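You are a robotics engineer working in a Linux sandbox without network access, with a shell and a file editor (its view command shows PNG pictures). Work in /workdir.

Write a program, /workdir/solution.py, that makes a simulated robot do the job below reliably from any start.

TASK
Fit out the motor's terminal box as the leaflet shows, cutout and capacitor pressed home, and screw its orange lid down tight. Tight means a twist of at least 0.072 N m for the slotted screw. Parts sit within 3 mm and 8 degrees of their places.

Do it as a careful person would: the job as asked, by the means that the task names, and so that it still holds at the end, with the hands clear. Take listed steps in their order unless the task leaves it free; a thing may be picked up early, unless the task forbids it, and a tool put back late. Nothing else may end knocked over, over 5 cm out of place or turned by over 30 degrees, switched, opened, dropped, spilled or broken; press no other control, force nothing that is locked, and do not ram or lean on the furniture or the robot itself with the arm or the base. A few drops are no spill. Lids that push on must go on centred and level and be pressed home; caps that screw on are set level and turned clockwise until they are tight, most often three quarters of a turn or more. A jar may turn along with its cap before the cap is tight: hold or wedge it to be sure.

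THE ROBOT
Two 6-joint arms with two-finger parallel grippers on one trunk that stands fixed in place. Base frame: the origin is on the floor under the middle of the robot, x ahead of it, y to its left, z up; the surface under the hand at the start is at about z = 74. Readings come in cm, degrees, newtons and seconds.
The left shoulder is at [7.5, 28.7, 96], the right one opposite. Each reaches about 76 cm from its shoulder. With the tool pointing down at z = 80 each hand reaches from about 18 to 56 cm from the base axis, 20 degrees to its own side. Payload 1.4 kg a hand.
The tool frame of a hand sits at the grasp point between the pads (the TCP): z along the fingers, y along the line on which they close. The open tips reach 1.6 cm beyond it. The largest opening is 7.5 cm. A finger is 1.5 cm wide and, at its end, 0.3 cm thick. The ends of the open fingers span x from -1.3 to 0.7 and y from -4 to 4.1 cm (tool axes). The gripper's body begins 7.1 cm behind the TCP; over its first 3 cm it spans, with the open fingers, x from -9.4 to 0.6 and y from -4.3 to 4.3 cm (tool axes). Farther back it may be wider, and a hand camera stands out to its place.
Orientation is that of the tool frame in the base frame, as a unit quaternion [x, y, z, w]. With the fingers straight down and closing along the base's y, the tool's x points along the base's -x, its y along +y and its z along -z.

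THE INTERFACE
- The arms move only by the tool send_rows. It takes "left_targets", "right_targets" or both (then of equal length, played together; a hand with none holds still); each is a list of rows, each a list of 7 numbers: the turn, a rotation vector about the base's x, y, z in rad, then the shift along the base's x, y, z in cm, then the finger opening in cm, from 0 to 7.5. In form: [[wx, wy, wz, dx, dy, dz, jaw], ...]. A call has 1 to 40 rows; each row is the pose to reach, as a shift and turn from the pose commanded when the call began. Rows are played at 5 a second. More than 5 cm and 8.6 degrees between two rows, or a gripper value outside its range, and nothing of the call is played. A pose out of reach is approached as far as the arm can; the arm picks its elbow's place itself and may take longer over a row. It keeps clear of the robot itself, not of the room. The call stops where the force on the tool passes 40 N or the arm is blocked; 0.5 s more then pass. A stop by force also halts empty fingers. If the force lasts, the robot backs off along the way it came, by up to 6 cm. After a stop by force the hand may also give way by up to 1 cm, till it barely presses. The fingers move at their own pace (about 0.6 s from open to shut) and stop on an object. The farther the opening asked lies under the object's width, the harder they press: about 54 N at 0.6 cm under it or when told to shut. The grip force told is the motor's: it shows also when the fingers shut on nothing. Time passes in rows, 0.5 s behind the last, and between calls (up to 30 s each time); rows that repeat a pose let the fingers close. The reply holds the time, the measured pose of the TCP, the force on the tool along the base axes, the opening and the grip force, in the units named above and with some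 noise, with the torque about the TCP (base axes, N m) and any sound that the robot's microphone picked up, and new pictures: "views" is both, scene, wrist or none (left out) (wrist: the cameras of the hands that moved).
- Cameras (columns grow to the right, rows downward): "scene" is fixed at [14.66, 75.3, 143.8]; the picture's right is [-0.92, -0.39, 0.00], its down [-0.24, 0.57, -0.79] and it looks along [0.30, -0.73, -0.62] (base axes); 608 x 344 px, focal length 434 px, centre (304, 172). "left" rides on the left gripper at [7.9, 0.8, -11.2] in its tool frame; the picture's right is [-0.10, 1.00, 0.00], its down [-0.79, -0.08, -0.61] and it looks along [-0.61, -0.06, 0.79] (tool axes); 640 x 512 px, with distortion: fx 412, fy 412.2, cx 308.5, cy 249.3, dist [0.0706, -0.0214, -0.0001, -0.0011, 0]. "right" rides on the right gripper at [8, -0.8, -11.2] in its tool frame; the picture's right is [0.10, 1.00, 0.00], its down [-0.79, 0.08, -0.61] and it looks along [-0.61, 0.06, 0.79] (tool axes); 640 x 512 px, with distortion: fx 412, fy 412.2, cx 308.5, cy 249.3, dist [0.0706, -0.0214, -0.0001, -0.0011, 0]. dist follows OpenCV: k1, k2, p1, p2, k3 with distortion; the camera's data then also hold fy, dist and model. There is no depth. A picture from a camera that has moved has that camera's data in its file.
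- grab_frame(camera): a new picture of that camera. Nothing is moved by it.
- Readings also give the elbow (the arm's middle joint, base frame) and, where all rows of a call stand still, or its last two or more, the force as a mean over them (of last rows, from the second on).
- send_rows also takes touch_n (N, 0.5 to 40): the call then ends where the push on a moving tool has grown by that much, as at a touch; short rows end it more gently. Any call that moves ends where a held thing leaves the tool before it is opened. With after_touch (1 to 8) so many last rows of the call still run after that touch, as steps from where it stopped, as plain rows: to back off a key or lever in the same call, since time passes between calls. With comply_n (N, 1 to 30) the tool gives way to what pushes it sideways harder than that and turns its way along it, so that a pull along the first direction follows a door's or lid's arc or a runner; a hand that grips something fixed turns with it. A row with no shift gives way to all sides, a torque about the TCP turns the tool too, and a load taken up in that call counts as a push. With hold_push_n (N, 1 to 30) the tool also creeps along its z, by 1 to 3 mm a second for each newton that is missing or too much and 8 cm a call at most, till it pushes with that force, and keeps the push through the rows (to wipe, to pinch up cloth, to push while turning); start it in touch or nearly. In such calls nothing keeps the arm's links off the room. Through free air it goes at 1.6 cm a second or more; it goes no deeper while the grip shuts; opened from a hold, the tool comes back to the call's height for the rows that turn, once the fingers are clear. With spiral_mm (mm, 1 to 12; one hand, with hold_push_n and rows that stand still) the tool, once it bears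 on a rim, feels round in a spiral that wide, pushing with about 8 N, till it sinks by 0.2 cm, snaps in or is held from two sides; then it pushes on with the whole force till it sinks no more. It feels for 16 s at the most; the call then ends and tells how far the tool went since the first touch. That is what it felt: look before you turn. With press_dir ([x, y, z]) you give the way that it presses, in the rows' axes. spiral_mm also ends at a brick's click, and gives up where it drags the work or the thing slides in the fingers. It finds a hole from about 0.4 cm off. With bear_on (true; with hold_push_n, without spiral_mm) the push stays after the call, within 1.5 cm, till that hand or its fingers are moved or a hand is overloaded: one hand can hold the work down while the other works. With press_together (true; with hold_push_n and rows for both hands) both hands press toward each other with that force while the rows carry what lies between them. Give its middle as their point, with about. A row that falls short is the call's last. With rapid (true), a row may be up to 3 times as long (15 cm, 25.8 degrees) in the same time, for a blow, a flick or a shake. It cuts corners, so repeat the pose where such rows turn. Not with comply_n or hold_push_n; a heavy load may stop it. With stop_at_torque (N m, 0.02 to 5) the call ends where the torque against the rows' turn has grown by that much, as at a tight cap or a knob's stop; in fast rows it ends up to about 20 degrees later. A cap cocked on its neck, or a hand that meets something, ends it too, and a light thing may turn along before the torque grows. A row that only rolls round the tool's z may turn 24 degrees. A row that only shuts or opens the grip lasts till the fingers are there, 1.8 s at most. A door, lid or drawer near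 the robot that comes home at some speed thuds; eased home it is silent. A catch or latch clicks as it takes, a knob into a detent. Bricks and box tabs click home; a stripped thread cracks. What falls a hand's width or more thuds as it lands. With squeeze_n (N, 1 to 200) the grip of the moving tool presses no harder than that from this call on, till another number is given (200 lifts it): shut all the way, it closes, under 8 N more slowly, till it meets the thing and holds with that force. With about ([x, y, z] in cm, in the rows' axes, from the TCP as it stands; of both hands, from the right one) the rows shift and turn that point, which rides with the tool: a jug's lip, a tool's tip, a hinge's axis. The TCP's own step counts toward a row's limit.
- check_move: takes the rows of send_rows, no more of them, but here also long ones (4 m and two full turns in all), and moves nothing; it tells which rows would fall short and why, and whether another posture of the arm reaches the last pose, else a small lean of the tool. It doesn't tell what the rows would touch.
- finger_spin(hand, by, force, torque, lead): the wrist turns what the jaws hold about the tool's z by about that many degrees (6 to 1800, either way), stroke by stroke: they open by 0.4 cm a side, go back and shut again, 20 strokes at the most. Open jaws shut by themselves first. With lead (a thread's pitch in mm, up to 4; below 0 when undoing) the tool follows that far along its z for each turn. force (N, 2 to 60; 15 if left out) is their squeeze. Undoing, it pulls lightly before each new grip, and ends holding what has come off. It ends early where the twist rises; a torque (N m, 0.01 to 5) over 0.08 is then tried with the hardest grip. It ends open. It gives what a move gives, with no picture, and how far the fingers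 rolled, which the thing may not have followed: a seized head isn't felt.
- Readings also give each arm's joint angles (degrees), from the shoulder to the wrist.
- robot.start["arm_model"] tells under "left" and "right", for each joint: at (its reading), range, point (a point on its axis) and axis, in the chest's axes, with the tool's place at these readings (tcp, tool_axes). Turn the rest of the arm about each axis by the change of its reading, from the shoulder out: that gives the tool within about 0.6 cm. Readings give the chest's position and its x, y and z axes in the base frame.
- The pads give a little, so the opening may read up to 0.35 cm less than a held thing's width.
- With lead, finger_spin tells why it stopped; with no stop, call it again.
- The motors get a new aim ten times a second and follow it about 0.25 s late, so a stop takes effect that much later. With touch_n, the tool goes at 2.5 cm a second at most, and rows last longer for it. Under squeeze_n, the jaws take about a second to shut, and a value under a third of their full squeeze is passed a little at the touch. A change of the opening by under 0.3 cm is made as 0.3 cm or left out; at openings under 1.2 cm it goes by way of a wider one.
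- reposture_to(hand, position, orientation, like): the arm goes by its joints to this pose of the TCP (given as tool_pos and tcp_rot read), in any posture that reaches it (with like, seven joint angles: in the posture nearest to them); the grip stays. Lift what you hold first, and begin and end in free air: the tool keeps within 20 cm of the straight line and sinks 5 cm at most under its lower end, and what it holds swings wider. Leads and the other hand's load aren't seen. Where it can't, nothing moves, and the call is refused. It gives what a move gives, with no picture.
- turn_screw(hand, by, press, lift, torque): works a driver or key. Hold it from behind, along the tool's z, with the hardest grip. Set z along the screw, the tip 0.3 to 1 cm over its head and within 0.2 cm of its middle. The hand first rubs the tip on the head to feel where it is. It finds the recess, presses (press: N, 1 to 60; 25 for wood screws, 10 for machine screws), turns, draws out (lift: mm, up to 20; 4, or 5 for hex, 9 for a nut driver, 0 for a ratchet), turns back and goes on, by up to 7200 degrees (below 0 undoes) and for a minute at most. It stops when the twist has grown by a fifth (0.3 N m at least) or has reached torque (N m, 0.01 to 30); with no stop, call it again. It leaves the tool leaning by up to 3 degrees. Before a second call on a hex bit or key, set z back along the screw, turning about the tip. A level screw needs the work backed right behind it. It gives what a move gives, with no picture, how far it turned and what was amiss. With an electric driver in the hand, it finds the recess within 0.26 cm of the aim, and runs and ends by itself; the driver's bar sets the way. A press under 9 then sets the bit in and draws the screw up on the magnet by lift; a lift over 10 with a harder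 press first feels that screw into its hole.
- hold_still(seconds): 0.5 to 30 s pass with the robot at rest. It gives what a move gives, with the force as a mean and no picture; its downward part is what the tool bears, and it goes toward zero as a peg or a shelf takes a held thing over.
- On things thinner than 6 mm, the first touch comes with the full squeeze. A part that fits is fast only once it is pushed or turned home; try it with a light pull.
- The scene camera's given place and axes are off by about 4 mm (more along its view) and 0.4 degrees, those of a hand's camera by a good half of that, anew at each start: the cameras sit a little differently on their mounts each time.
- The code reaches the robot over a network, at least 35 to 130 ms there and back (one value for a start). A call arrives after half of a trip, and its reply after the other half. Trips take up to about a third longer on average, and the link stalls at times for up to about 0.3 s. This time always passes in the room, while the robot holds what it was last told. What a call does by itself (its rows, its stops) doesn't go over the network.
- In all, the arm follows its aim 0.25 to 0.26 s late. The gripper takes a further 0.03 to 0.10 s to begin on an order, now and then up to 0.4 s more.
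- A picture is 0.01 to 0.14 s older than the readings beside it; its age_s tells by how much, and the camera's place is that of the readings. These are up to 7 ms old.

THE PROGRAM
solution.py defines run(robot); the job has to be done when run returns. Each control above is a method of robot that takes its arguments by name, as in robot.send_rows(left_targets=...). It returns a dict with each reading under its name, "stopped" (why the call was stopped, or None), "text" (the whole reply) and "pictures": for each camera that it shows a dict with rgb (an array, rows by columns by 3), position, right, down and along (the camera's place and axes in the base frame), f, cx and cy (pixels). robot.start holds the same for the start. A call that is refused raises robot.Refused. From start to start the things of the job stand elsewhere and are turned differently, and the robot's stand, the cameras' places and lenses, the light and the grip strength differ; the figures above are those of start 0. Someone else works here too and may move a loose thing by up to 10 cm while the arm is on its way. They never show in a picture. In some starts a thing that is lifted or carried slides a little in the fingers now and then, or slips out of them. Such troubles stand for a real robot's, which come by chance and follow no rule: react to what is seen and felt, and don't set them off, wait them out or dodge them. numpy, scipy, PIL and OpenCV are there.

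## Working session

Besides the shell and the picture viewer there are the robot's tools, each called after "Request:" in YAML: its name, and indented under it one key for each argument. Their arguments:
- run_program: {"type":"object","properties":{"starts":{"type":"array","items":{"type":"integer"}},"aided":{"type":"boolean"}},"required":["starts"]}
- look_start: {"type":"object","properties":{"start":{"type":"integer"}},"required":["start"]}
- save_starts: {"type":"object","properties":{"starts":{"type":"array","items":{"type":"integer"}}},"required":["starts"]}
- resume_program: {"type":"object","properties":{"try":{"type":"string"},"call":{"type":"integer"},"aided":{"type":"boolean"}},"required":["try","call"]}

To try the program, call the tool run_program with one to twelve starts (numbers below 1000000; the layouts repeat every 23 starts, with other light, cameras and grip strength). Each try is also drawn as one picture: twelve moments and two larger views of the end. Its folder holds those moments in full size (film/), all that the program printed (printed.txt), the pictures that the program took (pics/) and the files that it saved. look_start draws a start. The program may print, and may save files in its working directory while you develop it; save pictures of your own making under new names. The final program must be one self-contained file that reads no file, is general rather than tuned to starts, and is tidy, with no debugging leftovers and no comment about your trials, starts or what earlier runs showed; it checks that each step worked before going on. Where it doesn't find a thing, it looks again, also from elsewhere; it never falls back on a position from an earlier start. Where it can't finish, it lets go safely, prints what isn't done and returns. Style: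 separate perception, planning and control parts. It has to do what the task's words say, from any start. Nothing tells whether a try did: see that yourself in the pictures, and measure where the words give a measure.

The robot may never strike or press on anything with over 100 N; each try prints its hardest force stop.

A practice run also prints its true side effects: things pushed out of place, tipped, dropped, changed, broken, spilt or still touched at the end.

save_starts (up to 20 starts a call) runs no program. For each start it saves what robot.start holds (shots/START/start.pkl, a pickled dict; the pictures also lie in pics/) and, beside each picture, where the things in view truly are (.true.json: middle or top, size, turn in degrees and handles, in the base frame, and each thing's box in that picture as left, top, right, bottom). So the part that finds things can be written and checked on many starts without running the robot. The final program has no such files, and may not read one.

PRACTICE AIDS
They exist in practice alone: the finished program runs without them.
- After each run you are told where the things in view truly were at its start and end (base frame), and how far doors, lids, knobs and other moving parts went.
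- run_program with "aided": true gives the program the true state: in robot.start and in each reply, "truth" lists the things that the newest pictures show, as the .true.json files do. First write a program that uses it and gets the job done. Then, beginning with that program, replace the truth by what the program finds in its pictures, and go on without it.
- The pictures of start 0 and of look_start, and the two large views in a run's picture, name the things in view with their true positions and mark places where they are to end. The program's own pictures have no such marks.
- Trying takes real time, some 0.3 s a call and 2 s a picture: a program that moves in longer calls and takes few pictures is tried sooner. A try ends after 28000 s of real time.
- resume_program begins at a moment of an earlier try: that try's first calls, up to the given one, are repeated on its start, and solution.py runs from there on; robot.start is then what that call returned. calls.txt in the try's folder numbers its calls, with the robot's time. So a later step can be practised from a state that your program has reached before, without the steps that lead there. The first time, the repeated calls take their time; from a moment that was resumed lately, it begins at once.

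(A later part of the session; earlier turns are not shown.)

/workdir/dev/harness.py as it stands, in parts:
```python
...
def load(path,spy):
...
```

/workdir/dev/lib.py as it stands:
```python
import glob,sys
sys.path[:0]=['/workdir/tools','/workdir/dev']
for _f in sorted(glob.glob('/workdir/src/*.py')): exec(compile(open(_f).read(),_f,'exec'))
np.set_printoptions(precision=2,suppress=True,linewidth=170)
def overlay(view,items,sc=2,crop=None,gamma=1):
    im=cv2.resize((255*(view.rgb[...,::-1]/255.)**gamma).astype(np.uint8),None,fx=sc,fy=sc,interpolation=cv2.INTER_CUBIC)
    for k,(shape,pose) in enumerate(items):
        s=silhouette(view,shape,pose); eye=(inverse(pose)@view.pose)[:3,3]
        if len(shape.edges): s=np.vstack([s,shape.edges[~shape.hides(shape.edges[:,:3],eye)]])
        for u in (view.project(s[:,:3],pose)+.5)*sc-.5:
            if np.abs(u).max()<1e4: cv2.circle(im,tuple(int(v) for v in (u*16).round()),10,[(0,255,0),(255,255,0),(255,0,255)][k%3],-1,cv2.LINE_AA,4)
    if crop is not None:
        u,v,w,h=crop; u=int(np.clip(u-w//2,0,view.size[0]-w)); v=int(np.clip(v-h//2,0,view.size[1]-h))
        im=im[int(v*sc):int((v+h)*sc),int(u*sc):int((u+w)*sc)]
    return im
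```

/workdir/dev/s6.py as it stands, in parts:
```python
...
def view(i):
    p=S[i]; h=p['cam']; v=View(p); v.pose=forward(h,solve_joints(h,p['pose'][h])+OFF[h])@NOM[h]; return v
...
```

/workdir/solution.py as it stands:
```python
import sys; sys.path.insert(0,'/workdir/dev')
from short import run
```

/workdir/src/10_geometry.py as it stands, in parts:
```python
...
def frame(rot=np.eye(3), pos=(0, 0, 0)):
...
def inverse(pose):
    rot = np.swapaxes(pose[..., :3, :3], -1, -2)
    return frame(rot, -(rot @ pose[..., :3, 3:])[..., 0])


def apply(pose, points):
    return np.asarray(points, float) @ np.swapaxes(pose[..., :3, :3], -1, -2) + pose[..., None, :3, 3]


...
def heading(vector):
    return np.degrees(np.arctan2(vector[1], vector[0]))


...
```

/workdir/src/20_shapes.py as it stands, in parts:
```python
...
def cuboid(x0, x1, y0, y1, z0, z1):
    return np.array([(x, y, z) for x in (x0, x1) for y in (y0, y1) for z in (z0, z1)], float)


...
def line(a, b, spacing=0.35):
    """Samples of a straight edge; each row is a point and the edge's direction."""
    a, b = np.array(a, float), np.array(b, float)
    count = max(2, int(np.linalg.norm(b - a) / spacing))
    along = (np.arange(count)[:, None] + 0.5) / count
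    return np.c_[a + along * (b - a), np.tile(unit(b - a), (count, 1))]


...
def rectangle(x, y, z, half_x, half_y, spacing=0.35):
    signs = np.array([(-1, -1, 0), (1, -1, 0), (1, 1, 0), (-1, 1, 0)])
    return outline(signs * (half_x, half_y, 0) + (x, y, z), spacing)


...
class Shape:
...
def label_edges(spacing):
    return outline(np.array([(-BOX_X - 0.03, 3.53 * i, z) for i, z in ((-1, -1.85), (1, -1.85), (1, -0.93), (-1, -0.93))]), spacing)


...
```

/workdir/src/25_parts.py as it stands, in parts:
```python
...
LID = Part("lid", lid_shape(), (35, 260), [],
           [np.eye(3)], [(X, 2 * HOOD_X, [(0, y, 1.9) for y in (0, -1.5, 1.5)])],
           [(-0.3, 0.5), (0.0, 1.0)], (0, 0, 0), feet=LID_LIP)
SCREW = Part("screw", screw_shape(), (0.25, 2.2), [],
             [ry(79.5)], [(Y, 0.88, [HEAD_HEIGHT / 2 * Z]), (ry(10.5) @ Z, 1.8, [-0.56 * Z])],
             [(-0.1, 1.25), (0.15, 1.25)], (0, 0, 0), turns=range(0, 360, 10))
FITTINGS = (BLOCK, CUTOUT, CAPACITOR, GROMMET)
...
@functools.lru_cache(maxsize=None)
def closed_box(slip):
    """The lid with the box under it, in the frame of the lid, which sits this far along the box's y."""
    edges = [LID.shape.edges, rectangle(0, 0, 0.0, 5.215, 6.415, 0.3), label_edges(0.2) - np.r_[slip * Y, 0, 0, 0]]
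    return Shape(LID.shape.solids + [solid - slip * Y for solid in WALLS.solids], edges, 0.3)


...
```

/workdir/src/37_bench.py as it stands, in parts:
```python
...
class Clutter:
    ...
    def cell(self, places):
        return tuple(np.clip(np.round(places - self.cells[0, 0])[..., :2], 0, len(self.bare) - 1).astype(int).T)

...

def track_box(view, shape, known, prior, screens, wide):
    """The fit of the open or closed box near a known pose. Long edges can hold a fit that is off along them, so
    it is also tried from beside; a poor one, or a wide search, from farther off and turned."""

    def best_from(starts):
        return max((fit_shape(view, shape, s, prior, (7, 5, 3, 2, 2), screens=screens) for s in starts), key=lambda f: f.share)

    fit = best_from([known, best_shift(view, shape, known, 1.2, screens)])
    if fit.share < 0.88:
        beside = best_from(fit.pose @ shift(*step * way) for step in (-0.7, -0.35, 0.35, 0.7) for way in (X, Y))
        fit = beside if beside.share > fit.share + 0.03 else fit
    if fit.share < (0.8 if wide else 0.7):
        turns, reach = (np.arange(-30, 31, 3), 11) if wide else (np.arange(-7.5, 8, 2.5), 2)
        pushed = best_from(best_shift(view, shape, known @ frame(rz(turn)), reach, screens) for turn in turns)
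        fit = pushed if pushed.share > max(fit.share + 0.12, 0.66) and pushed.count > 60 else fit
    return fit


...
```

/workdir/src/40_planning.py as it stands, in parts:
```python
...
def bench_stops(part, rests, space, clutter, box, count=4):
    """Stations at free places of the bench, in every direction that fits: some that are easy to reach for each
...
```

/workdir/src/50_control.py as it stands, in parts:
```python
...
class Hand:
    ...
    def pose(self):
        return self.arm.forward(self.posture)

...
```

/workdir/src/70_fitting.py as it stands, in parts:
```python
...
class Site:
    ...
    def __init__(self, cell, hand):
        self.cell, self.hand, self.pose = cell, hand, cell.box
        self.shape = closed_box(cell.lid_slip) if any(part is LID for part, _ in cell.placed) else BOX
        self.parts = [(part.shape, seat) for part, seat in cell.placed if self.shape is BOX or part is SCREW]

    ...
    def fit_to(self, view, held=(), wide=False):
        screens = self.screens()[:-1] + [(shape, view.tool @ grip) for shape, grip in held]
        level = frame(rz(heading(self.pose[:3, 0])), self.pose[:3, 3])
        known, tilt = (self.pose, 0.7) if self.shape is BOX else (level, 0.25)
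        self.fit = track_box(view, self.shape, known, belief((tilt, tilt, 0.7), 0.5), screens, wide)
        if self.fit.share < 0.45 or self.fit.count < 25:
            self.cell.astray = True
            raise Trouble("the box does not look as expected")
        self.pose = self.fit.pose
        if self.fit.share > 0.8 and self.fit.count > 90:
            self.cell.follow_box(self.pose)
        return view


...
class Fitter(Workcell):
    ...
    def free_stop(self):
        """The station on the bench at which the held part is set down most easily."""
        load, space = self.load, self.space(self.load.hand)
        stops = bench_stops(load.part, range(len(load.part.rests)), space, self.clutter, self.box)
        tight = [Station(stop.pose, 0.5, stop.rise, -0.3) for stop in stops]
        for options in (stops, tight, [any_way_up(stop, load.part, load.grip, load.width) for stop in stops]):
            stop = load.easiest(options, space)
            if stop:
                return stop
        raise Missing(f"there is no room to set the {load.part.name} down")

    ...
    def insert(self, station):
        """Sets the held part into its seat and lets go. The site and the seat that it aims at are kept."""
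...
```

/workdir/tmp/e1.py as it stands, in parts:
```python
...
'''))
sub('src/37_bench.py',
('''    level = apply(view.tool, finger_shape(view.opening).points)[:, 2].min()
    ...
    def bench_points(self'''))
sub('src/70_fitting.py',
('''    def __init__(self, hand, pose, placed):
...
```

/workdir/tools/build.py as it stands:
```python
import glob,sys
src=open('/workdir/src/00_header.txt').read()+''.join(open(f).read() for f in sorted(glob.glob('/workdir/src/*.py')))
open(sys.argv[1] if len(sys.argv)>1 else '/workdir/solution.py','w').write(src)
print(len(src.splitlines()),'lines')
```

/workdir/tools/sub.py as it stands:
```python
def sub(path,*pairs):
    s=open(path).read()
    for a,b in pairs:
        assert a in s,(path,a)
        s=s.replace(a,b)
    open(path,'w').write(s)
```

```bash
cd /workdir; cat > dev/t29.py <<'E'
from harness import *
D=sum((pickle.load(open(f'/workdir/tmp/site_{r}.pkl','rb')) for r in ('070','074')),[])
seqs={}
for d in D:
    if d[3] is not None: seqs.setdefault(d[:2],[]).append(d)
names=list(D[0][5]); S={k:[] for k in names}; B={k:[] for k in names}; J={k:[] for k in names}; G=[]
for key,q in seqs.items():
    if len(q)<4: continue
    row=[]
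    for k in names:
        E=np.array([d[5][k][0]-d[3] for d in q]); m=np.median(E,0); dev=np.linalg.norm(E-m,axis=1); S[k]+=list(dev); B[k].append(m)
        p=apply(inverse(q[-1][5][k][2]),q[-1][6]); P=np.array([apply(d[5][k][2],p)[0] for d in q]); j=np.linalg.norm(np.diff(P,axis=0),axis=1); J[k]+=list(j)
        row.append(f'{k} {m.round(2)} j{j.max():.2f} s{min(d[5][k][1] for d in q):.2f}')
    G.append((max(q[-1][4]),key,q[0][2],row))
for k in names: print(k,'dev',np.percentile(S[k],[50,90,97]).round(3),'jump',np.percentile(J[k],[50,90,97,99,100]).round(2),'bias',np.median(B[k],0).round(2),np.std(B[k],0).round(3), np.median(np.abs(B[k]-np.median(B[k],0)),0).round(3))
for g in sorted(G,key=first)[::2]: print(round(g[0],2),g[1][0][-7:],g[2],*g[3],sep='|')
E
cd dev; python t29.py | sed 's/  */ /g; s/\[ /[/g' | cut -c1-190
```

```text
old dev [0.06 0.15 0.27] jump [0.07 0.19 0.3 0.64 1.12] bias [-0.01 -0.02 0.16] [1.64 0.14 1.78] [0.04 0.05 0.08]
lid.25 dev [0.06 0.11 0.2 ] jump [0.06 0.14 0.23 0.29 1.07] bias [-0. -0.01 0.15] [1.69 0.2 1.8 ] [0.04 0.04 0.07]
lid.7 dev [0.06 0.11 0.18] jump [0.06 0.14 0.23 0.31 1.06] bias [-0. -0.01 0.14] [1.68 0.27 1.8 ] [0.04 0.04 0.07]
hyb.3 dev [0.06 0.11 0.18] jump [0.06 0.13 0.2 0.29 0.45] bias [-0. -0.01 0.15] [1.63 0.14 1.77] [0.04 0.04 0.07]
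-0.01|start99|404|old [-0.05 -0.04 0.12] j0.11 s0.00|lid.25 [-0.05 -0.04 0.14] j0.14 s1.00|lid.7 [-0.07 -0.05 0.14] j0.11 s0.99|hyb.3 [-0.06 -0.05 0.13] j0.13 s1.00
0.01|tart111|570|old [-0.03 -0.03 0.04] j0.08 s0.00|lid.25 [-0.01 -0.04 0.01] j0.07 s0.92|lid.7 [-0.02 -0.04 0. ] j0.07 s0.93|hyb.3 [-0.02 -0.05 0. ] j0.07 s0.93
0.02|start96|492|old [-0.23 -0.04 0.26] j0.46 s0.00|lid.25 [-0.21 -0.03 0.16] j0.12 s0.95|lid.7 [-0.22 -0.05 0.19] j0.11 s0.95|hyb.3 [-0.21 -0.04 0.18] j0.11 s0.95
0.02|start71|565|old [-0.04 0.05 0.26] j0.12 s0.00|lid.25 [-0.04 0.04 0.24] j0.10 s0.98|lid.7 [-0.04 0.05 0.23] j0.10 s0.98|hyb.3 [-0.04 0.05 0.23] j0.10 s0.98
0.03|start93|430|old [0.02 -0.02 0.25] j0.07 s0.00|lid.25 [0.03 -0.01 0.24] j0.07 s0.91|lid.7 [0.11 -0.01 0.24] j0.08 s0.88|hyb.3 [0.04 -0.02 0.26] j0.11 s0.92
0.04|start82|296|old [-0. -0.06 0.17] j0.07 s0.00|lid.25 [0.02 -0.06 0.15] j0.08 s0.92|lid.7 [0. -0.06 0.15] j0.09 s0.92|hyb.3 [0.01 -0.06 0.15] j0.08 s0.92
0.04|start93|359|old [0.01 -0.03 0.11] j0.16 s0.00|lid.25 [0.02 -0.04 0.06] j0.16 s0.91|lid.7 [0.01 -0.04 0.05] j0.16 s0.90|hyb.3 [0.01 -0.04 0.05] j0.16 s0.90
0.05|start95|438|old [0.08 -0.05 0.23] j0.06 s0.00|lid.25 [0.08 -0.05 0.25] j0.08 s0.97|lid.7 [0.08 -0.05 0.23] j0.10 s0.97|hyb.3 [0.08 -0.05 0.23] j0.08 s0.97
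0.05|start96|390|old [0.06 -0.1 0.09] j0.09 s0.00|lid.25 [0.05 -0.1 0.12] j0.09 s0.93|lid.7 [0.05 -0.1 0.09] j0.08 s0.95|hyb.3 [0.05 -0.1 0.1 ] j0.07 s0.94
0.06|start83|332|old [0.04 -0.03 0.31] j0.11 s0.00|lid.25 [0.04 -0.03 0.31] j0.13 s0.98|lid.7 [0.03 -0.03 0.26] j0.12 s0.97|hyb.3 [0.03 -0.03 0.27] j0.12 s0.97
0.06|start75|645|old [0.06 0.03 0.08] j0.27 s0.00|lid.25 [0.07 0.01 0.06] j0.26 s0.96|lid.7 [0.07 0.03 0.07] j0.27 s0.96|hyb.3 [0.07 0.02 0.08] j0.27 s0.96
0.07|start99|458|old [-0. 0. 0.26] j0.07 s0.00|lid.25 [0.03 0.01 0.26] j0.06 s0.94|lid.7 [0.01 0.01 0.22] j0.12 s0.94|hyb.3 [0.02 0.01 0.24] j0.06 s0.93
0.07|start80|370|old [0.05 -0.07 0.14] j0.09 s0.00|lid.25 [0.05 -0.08 0.16] j0.09 s0.95|lid.7 [0.04 -0.07 0.09] j0.09 s0.96|hyb.3 [0.04 -0.07 0.12] j0.09 s0.96
0.08|start98|351|old [-0.07 -0.13 0.07] j0.14 s0.00|lid.25 [-0.05 -0.13 0.05] j0.09 s0.93|lid.7 [-0.06 -0.13 0.05] j0.09 s0.94|hyb.3 [-0.06 -0.13 0.05] j0.09 s0.93
0.08|start93|394|old [0.02 0.07 -0.01] j0.17 s0.00|lid.25 [0.02 0.07 0.02] j0.12 s0.92|lid.7 [0.02 0.07 0.03] j0.11 s0.92|hyb.3 [0.02 0.07 0.02] j0.11 s0.92
0.08|tart101|294|old [-0.01 -0.1 0.2 ] j0.17 s0.00|lid.25 [0.02 -0.1 0.18] j0.15 s0.97|lid.7 [0.01 -0.08 0.23] j0.15 s0.94|hyb.3 [0.01 -0.09 0.21] j0.15 s0.96
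0.08|tart111|514|old [0.01 -0.02 0.13] j0.81 s0.00|lid.25 [0.04 -0.02 0.11] j0.17 s0.92|lid.7 [0. -0.01 0.09] j0.19 s0.97|hyb.3 [0.01 -0.01 0.09] j0.19 s0.96
0.08|start82|413|old [-0.03 -0.03 0.23] j0.18 s0.00|lid.25 [-0.04 -0.02 0.22] j0.14 s0.97|lid.7 [-0.04 -0.01 0.25] j0.14 s0.97|hyb.3 [-0.04 -0.01 0.24] j0.14 s0.96
0.08|start97|447|old [0.05 -0.02 0.29] j0.28 s0.00|lid.25 [0.07 0. 0.29] j0.14 s0.96|lid.7 [0.06 -0.01 0.31] j0.14 s0.96|hyb.3 [0.06 -0. 0.3 ] j0.14 s0.96
0.09|start99|341|old [-0.02 -0.01 0.32] j0.24 s0.00|lid.25 [-0.02 -0.01 0.34] j0.15 s0.91|lid.7 [-0.01 -0.01 0.32] j0.16 s0.93|hyb.3 [-0.01 -0.01 0.33] j0.15 s0.92
0.09|start87|378|old [0.1 -0.14 0.2 ] j0.13 s0.00|lid.25 [0.11 -0.15 0.21] j0.12 s0.92|lid.7 [0.12 -0.15 0.2 ] j0.12 s0.91|hyb.3 [0.12 -0.15 0.21] j0.12 s0.91
0.09|start75|323|old [-0.01 0.04 -0.02] j0.14 s0.00|lid.25 [-0. 0.05 -0.03] j0.07 s0.94|lid.7 [0. 0.04 -0.01] j0.07 s0.93|hyb.3 [0. 0.05 -0.02] j0.07 s0.93
0.1|start71|385|old [-0.04 -0.02 0.2 ] j0.34 s0.00|lid.25 [-0.11 -0.02 0.33] j0.13 s0.99|lid.7 [-0.11 -0.02 0.31] j0.13 s0.99|hyb.3 [-0.11 -0.02 0.32] j0.13 s0.99
0.14|start74|435|old [-0.02 0.04 0.19] j0.19 s0.00|lid.25 [-0.03 0.03 0.18] j0.19 s0.84|lid.7 [-0.07 0. 0.15] j0.22 s0.87|hyb.3 [-0.05 0.01 0.17] j0.18 s0.85
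0.15|start83|420|old [-0.06 -0.03 0.19] j0.08 s0.00|lid.25 [-0.04 -0.05 0.19] j0.29 s0.86|lid.7 [-0.05 -0.05 0.21] j0.30 s0.87|hyb.3 [-0.05 -0.05 0.2 ] j0.30 s0.87
0.82|start74|469|old [0.11 -0.31 0.12] j0.13 s0.00|lid.25 [0.1 -0.3 0.12] j0.12 s0.97|lid.7 [0.11 -0.33 0.14] j0.12 s0.97|hyb.3 [0.11 -0.33 0.13] j0.16 s0.95
1.99|start93|508|old [-0.17 0.18 0.1 ] j0.09 s0.00|lid.25 [-0.22 0.25 0.13] j0.12 s0.94|lid.7 [-0.22 0.25 0.13] j0.12 s0.93|hyb.3 [-0.17 0.17 0.1 ] j0.11 s0.82
2.05|start99|538|old [-0.09 0.05 0.02] j0.13 s0.00|lid.25 [-0.17 0.15 0.06] j0.14 s0.92|lid.7 [-0.18 0.16 0.07] j0.16 s0.94|hyb.3 [-0.07 0.04 0.01] j0.16 s0.92
2.29|tart101|496|old [-0.16 0.23 0.07] j0.07 s0.00|lid.25 [-0.17 0.29 0.08] j0.11 s0.88|lid.7 [-0.17 0.32 0.08] j0.13 s0.88|hyb.3 [-0.17 0.24 0.08] j0.07 s0.85
2.31|start82|483|old [-0.09 0.2 0.07] j0.14 s0.00|lid.25 [-0.09 0.21 0.08] j0.14 s0.87|lid.7 [-0.08 0.2 0.07] j0.15 s0.87|hyb.3 [-0.08 0.2 0.07] j0.15 s0.90
2.37|start80|434|old [13.32 0.77 -14.27] j0.27 s0.00|lid.25 [13.7 1.32 -14.47] j1.07 s0.48|lid.7 [13.61 1.93 -14.4 ] j1.06 s0.53|hyb.3 [13.22 0.78 -14.21] j0.30 s0.68
2.54|start95|497|old [-0.03 0.13 0.16] j0.20 s0.00|lid.25 [-0.04 0.17 0.18] j0.20 s0.92|lid.7 [-0.04 0.16 0.18] j0.20 s0.92|hyb.3 [-0.02 0.13 0.15] j0.19 s0.93
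2.83|start95|398|old [0.01 0.02 0.1 ] j0.16 s0.00|lid.25 [0. -0.04 0.04] j0.25 s0.82|lid.7 [0.04 -0.03 0.04] j0.19 s0.84|hyb.3 [0.01 0.02 0.1 ] j0.15 s0.83
```

```bash
cd /workdir; python - <<'E'
import sys; sys.path.insert(0,'tools')
from sub import sub
sub('src/25_parts.py',
('''def closed_box(slip):
    """The lid with the box under it, in the frame of the lid, which sits this far along the box's y."""
    edges = [LID.shape.edges, rectangle(0, 0, 0.0, 5.215, 6.415, 0.3), label_edges(0.2) - np.r_[slip * Y, 0, 0, 0]]
    return Shape(LID.shape.solids + [solid - slip * Y for solid in WALLS.solids], edges, 0.3)
''','''def closed_box(slip, side=0, end=0):
    """The lid, which sits this far along the box's y, with one long wall and one end wall under it: -1, 1 or none."""
    solids, edges = list(LID.shape.solids), [LID.shape.edges]
    if side:
        solids += [cuboid(*sorted(side * (BOX_X - depth) for depth in (0, 0.1)), -BOX_Y, BOX_Y, -BOX_HEIGHT, 0) - slip * Y]
        edges += [line((side * BOX_X, -BOX_Y, 0), (side * BOX_X, BOX_Y, 0), 0.3)]
        edges += [label_edges(0.2) - np.r_[slip * Y, 0, 0, 0]] * (side < 0)
    if end:
        solids += [cuboid(-BOX_X, BOX_X, *sorted(end * (BOX_Y - depth) for depth in (0, 0.1)), -BOX_HEIGHT, 0) - slip * Y]
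        edges += [line((-BOX_X, end * BOX_Y, 0), (BOX_X, end * BOX_Y, 0), 0.3)]
    return Shape(solids, edges, 0.3)
'''),
('''             [ry(79.5)], [(Y, 0.88,''','''             [ry(79.5), rx(180)], [(Y, 0.88,'''),
('''(0, 0, 0), turns=range(0, 360, 10))''','''(0, 0, 0), turns=range(0, 360, 10), detours=[(0,), (0,)])'''))
sub('src/37_bench.py',
('''def track_box(view, shape,''','''def walls_in_view(view, box):
    """The long wall and the end wall that a picture shows well. At a glancing angle their edges merge."""
    eye = (inverse(box) @ view.pose)[:3, 3]
    return np.sign(eye[:2]) * (np.abs(eye[:2]) - (BOX_X, BOX_Y) > 0.3 * eye[2])


def track_box(view, shape,'''))
sub('src/70_fitting.py',
('''        self.shape = closed_box(cell.lid_slip) if any(part is LID for part, _ in cell.placed) else BOX
''','''        self.shape = LID.shape if any(part is LID for part, _ in cell.placed) else BOX
'''),
('''        level = frame(rz(heading(self.pose[:3, 0])), self.pose[:3, 3])
        known, tilt = (self.pose, 0.7) if self.shape is BOX else (level, 0.25)
''','''        known, tilt = self.pose, 0.7
        if self.shape is not BOX:
            known, tilt = frame(rz(heading(known[:3, 0])), known[:3, 3]), 0.5
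            self.shape = closed_box(self.cell.lid_slip, *walls_in_view(view, known))
'''),
('''stops = bench_stops(load.part, range(len(load.part.rests)), space''','''stops = bench_stops(load.part, {0} | set().union(*load.part.detours), space'''))
E
grep -n "rectangle(\|\.rests\|detours" src/*.py | cut -c1-210; grep -n "closed_box\|CLOSED" dev/*.py | head
```

```text
src/20_shapes.py:31:def rectangle(x, y, z, half_x, half_y, spacing=0.35):
src/20_shapes.py:38:    return np.vstack(posts + [rectangle(0, 0, z, half_x, half_y, spacing) for z in (z0, z1)])
src/20_shapes.py:97:    edges += [rectangle(*SOCKET, 0.9, 1.1, 0.15)]
src/25_parts.py:13:    the detours list those in which it may be set down to be gripped anew."""
src/25_parts.py:15:    def __init__(self, name, shape, areas, marks, rests, holds, pads, seat, turns=(0, 180), feet=0.0, detours=None):
src/25_parts.py:17:        self.detours = detours or [range(rest + 1) for rest in range(len(rests))]
src/25_parts.py:18:        self.rests = [frame(r, (0, 0, TABLE_Z + feet - (shape.points @ r[2]).min())) for r in rests]
src/25_parts.py:24:        return frame(rz(yaw), (place[0], place[1], 0)) @ self.rests[rest]
src/25_parts.py:28:        return 180 if len(self.seats) > 1 and abs(self.rests[rest][2, 2]) > 0.9 else 360
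src/25_parts.py:57:              SMALL_PADS, SOCKET + (0, 0, 0.65), detours=[(0, 4), (1, 4), (0, 2), (1, 3, 4), (4,)])
src/25_parts.py:69:             [(-0.1, 1.25), (0.15, 1.25)], (0, 0, 0), turns=range(0, 360, 10), detours=[(0,), (0,)])
src/37_bench.py:250:        self.pose = part.resting(rest, pose[:3, 3], heading((pose @ inverse(part.rests[rest]))[:3, 0]))
src/37_bench.py:269:    ways = [(rest, yaw) for rest in range(len(part.rests)) for yaw in range(0, part.yaw_range(rest), 12)]
src/37_bench.py:272:        place = spot.view.on_level(spot.view.project([spot.place]), part.rests[0][2, 3])[0]
src/37_bench.py:334:    height = thing.part.rests[thing.rest][2, 3] + level - TABLE_Z
src/40_planning.py:198:        """A path with as few detours of any joint as random short cuts leave."""
src/70_fitting.py:394:        stops = bench_stops(load.part, {0} | set().union(*load.part.detours), space, self.clutter, self.box)
src/70_fitting.py:420:        rest = int(np.argmax([rest[2, :3] @ station.pose[2, :3] for rest in load.part.rests]))
src/70_fitting.py:481:        stops = functools.partial(bench_stops, part, part.detours[thing.rest], spaces[0], self.clutter, self.box)
dev/harness.py:68:SHAPES={'BOX':BOX,'CLOSED':closed_box(0.0),'WALLS':WALLS,'HEAD':HEAD,**{p.name+' shape':p.shape for p in PARTS}}
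dev/t6.py:19:        start=best_shift(v,CLOSED_BOX,pose,1.2,scr)
dev/t6.py:20:        f=fit_shape(v,CLOSED_BOX,start,prior,(7,5,3,2,2),screens=scr); pose=f.pose
```

```bash
cd /workdir && python tools/build.py && python -c "import solution; print('ok')" && wc -l src/*.py && cat src/25_parts.py
```

```text
3154 lines
ok
   192 src/10_geometry.py
   198 src/20_shapes.py
   110 src/25_parts.py
   228 src/30_vision.py
   122 src/35_finding.py
   431 src/37_bench.py
   694 src/40_planning.py
   184 src/50_control.py
   255 src/60_job.py
   527 src/70_fitting.py
   205 src/80_steps.py
  3146 total


# ======================================================================================
# The parts: how they rest, how they are held and where they belong in the box's frame.
# ======================================================================================

FLAT_RESTS = [np.eye(3), ry(90), rx(90), rx(180)]


class Part:
    """A hold is (closing axis, width, points of the part that may lie between the pads); a mark is
    (point, normal, colour); areas bound the part's size in a picture, in square cm. For each of its rests,
    the detours list those in which it may be set down to be gripped anew."""

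    def __init__(self, name, shape, areas, marks, rests, holds, pads, seat, turns=(0, 180), feet=0.0, detours=None):
        self.name, self.shape, self.areas, self.marks, self.holds, self.pads = name, shape, areas, marks, holds, pads
        self.detours = detours or [range(rest + 1) for rest in range(len(rests))]
        self.rests = [frame(r, (0, 0, TABLE_Z + feet - (shape.points @ r[2]).min())) for r in rests]
        self.seats = [frame(rz(turn), seat) for turn in turns]
        self.low, self.high = shape.points.min(0), shape.points.max(0)
        self.radius = np.linalg.norm(self.high - self.low) / 2

    def resting(self, rest, place, yaw):
        return frame(rz(yaw), (place[0], place[1], 0)) @ self.rests[rest]

    def yaw_range(self, rest):
        """After how many degrees about the vertical the resting part looks the same."""
        return 180 if len(self.seats) > 1 and abs(self.rests[rest][2, 2]) > 0.9 else 360


def face_marks(half, top, others, places):
    """Marks on the six faces of a brick; those along its y have several."""
    marks = [(side * half[1] * Y, side * Y, others) for side in (-1, 1)]
    for normal, colour in ((Z, top), (-Z, others), (X, others), (-X, others)):
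        marks += [(normal * half + y * Y, normal, colour) for y in places]
    return marks


def cutout_marks():
    pins = [((0, y, -1.08) + 0.17 * normal, normal, "brass") for y in (-0.5, 0.5) for normal in (X, -X, Y, -Y, -Z)]
    return face_marks((0.8, 1.0, 0.65), "white", "black", (-0.4, 0, 0.4)) + pins


def capacitor_marks():
    marks = [(1.5 * ry(turn) @ Z + y * Y, ry(turn) @ Z, "white") for turn in (-60, 0, 60) for y in (-2, 2)]
    for side, colour in ((-1, "black"), (1, "white")):
        marks += [((x, 2.9 * side, z), side * Y, colour) for x in (-0.15, 0.15) for z in (-0.6, -0.3, 0)]
    return marks


SMALL_PADS = [(-0.15, 0.75), (0.0, 1.05), (0.1, 1.3)]
BLOCK = Part("terminal block", block_shape(), (3, 14), face_marks((0.8, 1.9, 0.75), "brass", "white", (-1.5, 0, 1.5)),
             FLAT_RESTS, [(Y, 3.8, [(0, 0, 0)]), (X, 1.6, [(0, 0, 0)]), (Z, 1.5, [(0, 0, 0)])],
             SMALL_PADS, PEGS + (0, 0, 0.75))
CUTOUT = Part("thermal cutout", cutout_shape(), (1.6, 8), cutout_marks(),
              FLAT_RESTS + [ry(37)], [(Y, 2.0, [0.1 * Z, -0.2 * Z]), (X, 1.6, [0.1 * Z, -0.2 * Z])],
              SMALL_PADS, SOCKET + (0, 0, 0.65), detours=[(0, 4), (1, 4), (0, 2), (1, 3, 4), (4,)])
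CAPACITOR = Part("capacitor", capacitor_shape(), (7, 30), capacitor_marks(),
                 [np.eye(3)], [(ry(roll) @ X, 2.9, [0 * Y, -0.4 * Y, 0.4 * Y]) for roll in (0, -12, 12, -24, 24, -36, 36)],
                 [(-0.25, 0.85), (-0.2, 1.05)], CLIPS + (0, 0.24, 1.48), turns=(0,), feet=-0.08)
GROMMET = Part("grommet", grommet_shape(), (1.6, 8), face_marks((0.71, 0.7, 0.94), "black", "black", (-0.3, 0, 0.3)),
               FLAT_RESTS, [(Y, 1.4, [(0, 0, 0.1)]), (X, 2.1, [(0, 0, 0.1)])],
               SMALL_PADS, (0, BOX_WALL / 2 - BOX_Y, -0.96))
LID = Part("lid", lid_shape(), (35, 260), [],
           [np.eye(3)], [(X, 2 * HOOD_X, [(0, y, 1.9) for y in (0, -1.5, 1.5)])],
           [(-0.3, 0.5), (0.0, 1.0)], (0, 0, 0), feet=LID_LIP)
SCREW = Part("screw", screw_shape(), (0.25, 2.2), [],
             [ry(79.5), rx(180)], [(Y, 0.88, [HEAD_HEIGHT / 2 * Z]), (ry(10.5) @ Z, 1.8, [-0.56 * Z])],
             [(-0.1, 1.25), (0.15, 1.25)], (0, 0, 0), turns=range(0, 360, 10), detours=[(0,), (0,)])
FITTINGS = (BLOCK, CUTOUT, CAPACITOR, GROMMET)
PARTS = FITTINGS + (LID, SCREW)


@functools.lru_cache(maxsize=None)
def closed_box(slip, side=0, end=0):
    """The lid, which sits this far along the box's y, with one long wall and one end wall under it: -1, 1 or none."""
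    solids, edges = list(LID.shape.solids), [LID.shape.edges]
    if side:
        solids += [cuboid(*sorted(side * (BOX_X - depth) for depth in (0, 0.1)), -BOX_Y, BOX_Y, -BOX_HEIGHT, 0) - slip * Y]
        edges += [line((side * BOX_X, -BOX_Y, 0), (side * BOX_X, BOX_Y, 0), 0.3)]
        edges += [label_edges(0.2) - np.r_[slip * Y, 0, 0, 0]] * (side < 0)
    if end:
        solids += [cuboid(-BOX_X, BOX_X, *sorted(end * (BOX_Y - depth) for depth in (0, 0.1)), -BOX_HEIGHT, 0) - slip * Y]
        edges += [line((-BOX_X, end * BOX_Y, 0), (BOX_X, end * BOX_Y, 0), 0.3)]
    return Shape(solids, edges, 0.3)


class Seating:
    """How a part goes in. By heights above its seat: where it is stopped (each with the least and the greatest
    miss that ends there), below which it is surely in, down to where a trial is commanded, from where it is
    lowered, and down to where the fingers have room. Then the push that it gets while held (N), whether it has to
    snap home, and how exactly it has to be set along the box's y, where nothing guides it."""

    def __init__(self, ledges, inside, trial, above, release=0.0, push=3.0, snaps=False, slack=np.inf):
        self.ledges, self.inside, self.trial, self.above, self.release = ledges, inside, trial, above, release
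        self.push, self.snaps, self.slack = push, snaps, slack


ANY_MISS = (0.075, np.inf)
SCREW_LEDGES = {SHANK_LENGTH: (0.19, np.inf), SHANK_LENGTH - LID_PLATE: (0.1, 0.25)}
SEATINGS = {
    BLOCK: Seating({1.1: ANY_MISS}, 0.5, 0.45, 3.2, push=6),
    CUTOUT: Seating({0.6: ANY_MISS}, 0.33, -0.05, 3.1, push=18, snaps=True),
    CAPACITOR: Seating({1.6: ANY_MISS}, 1.2, 0.75, 3.0, release=0.8, push=0, snaps=True, slack=0.1),
    GROMMET: Seating({1.9: ANY_MISS, 1.6: ANY_MISS}, 1.25, 0.95, 3.0, push=9),
    LID: Seating({LID_LIP: ANY_MISS}, 0.2, -0.3, 3.0, slack=0.06),
    SCREW: Seating(SCREW_LEDGES, 0.84, 0.6, 3.0, release=0.7, push=0),
}
LID_PLAY, SCREW_STANDS, SCREW_SEATED, THREAD_PITCH = 0.12, 0.56, 0.05, 0.08
SCREW_TURN = 360 * (SCREW_STANDS - SCREW_SEATED) / THREAD_PITCH
```

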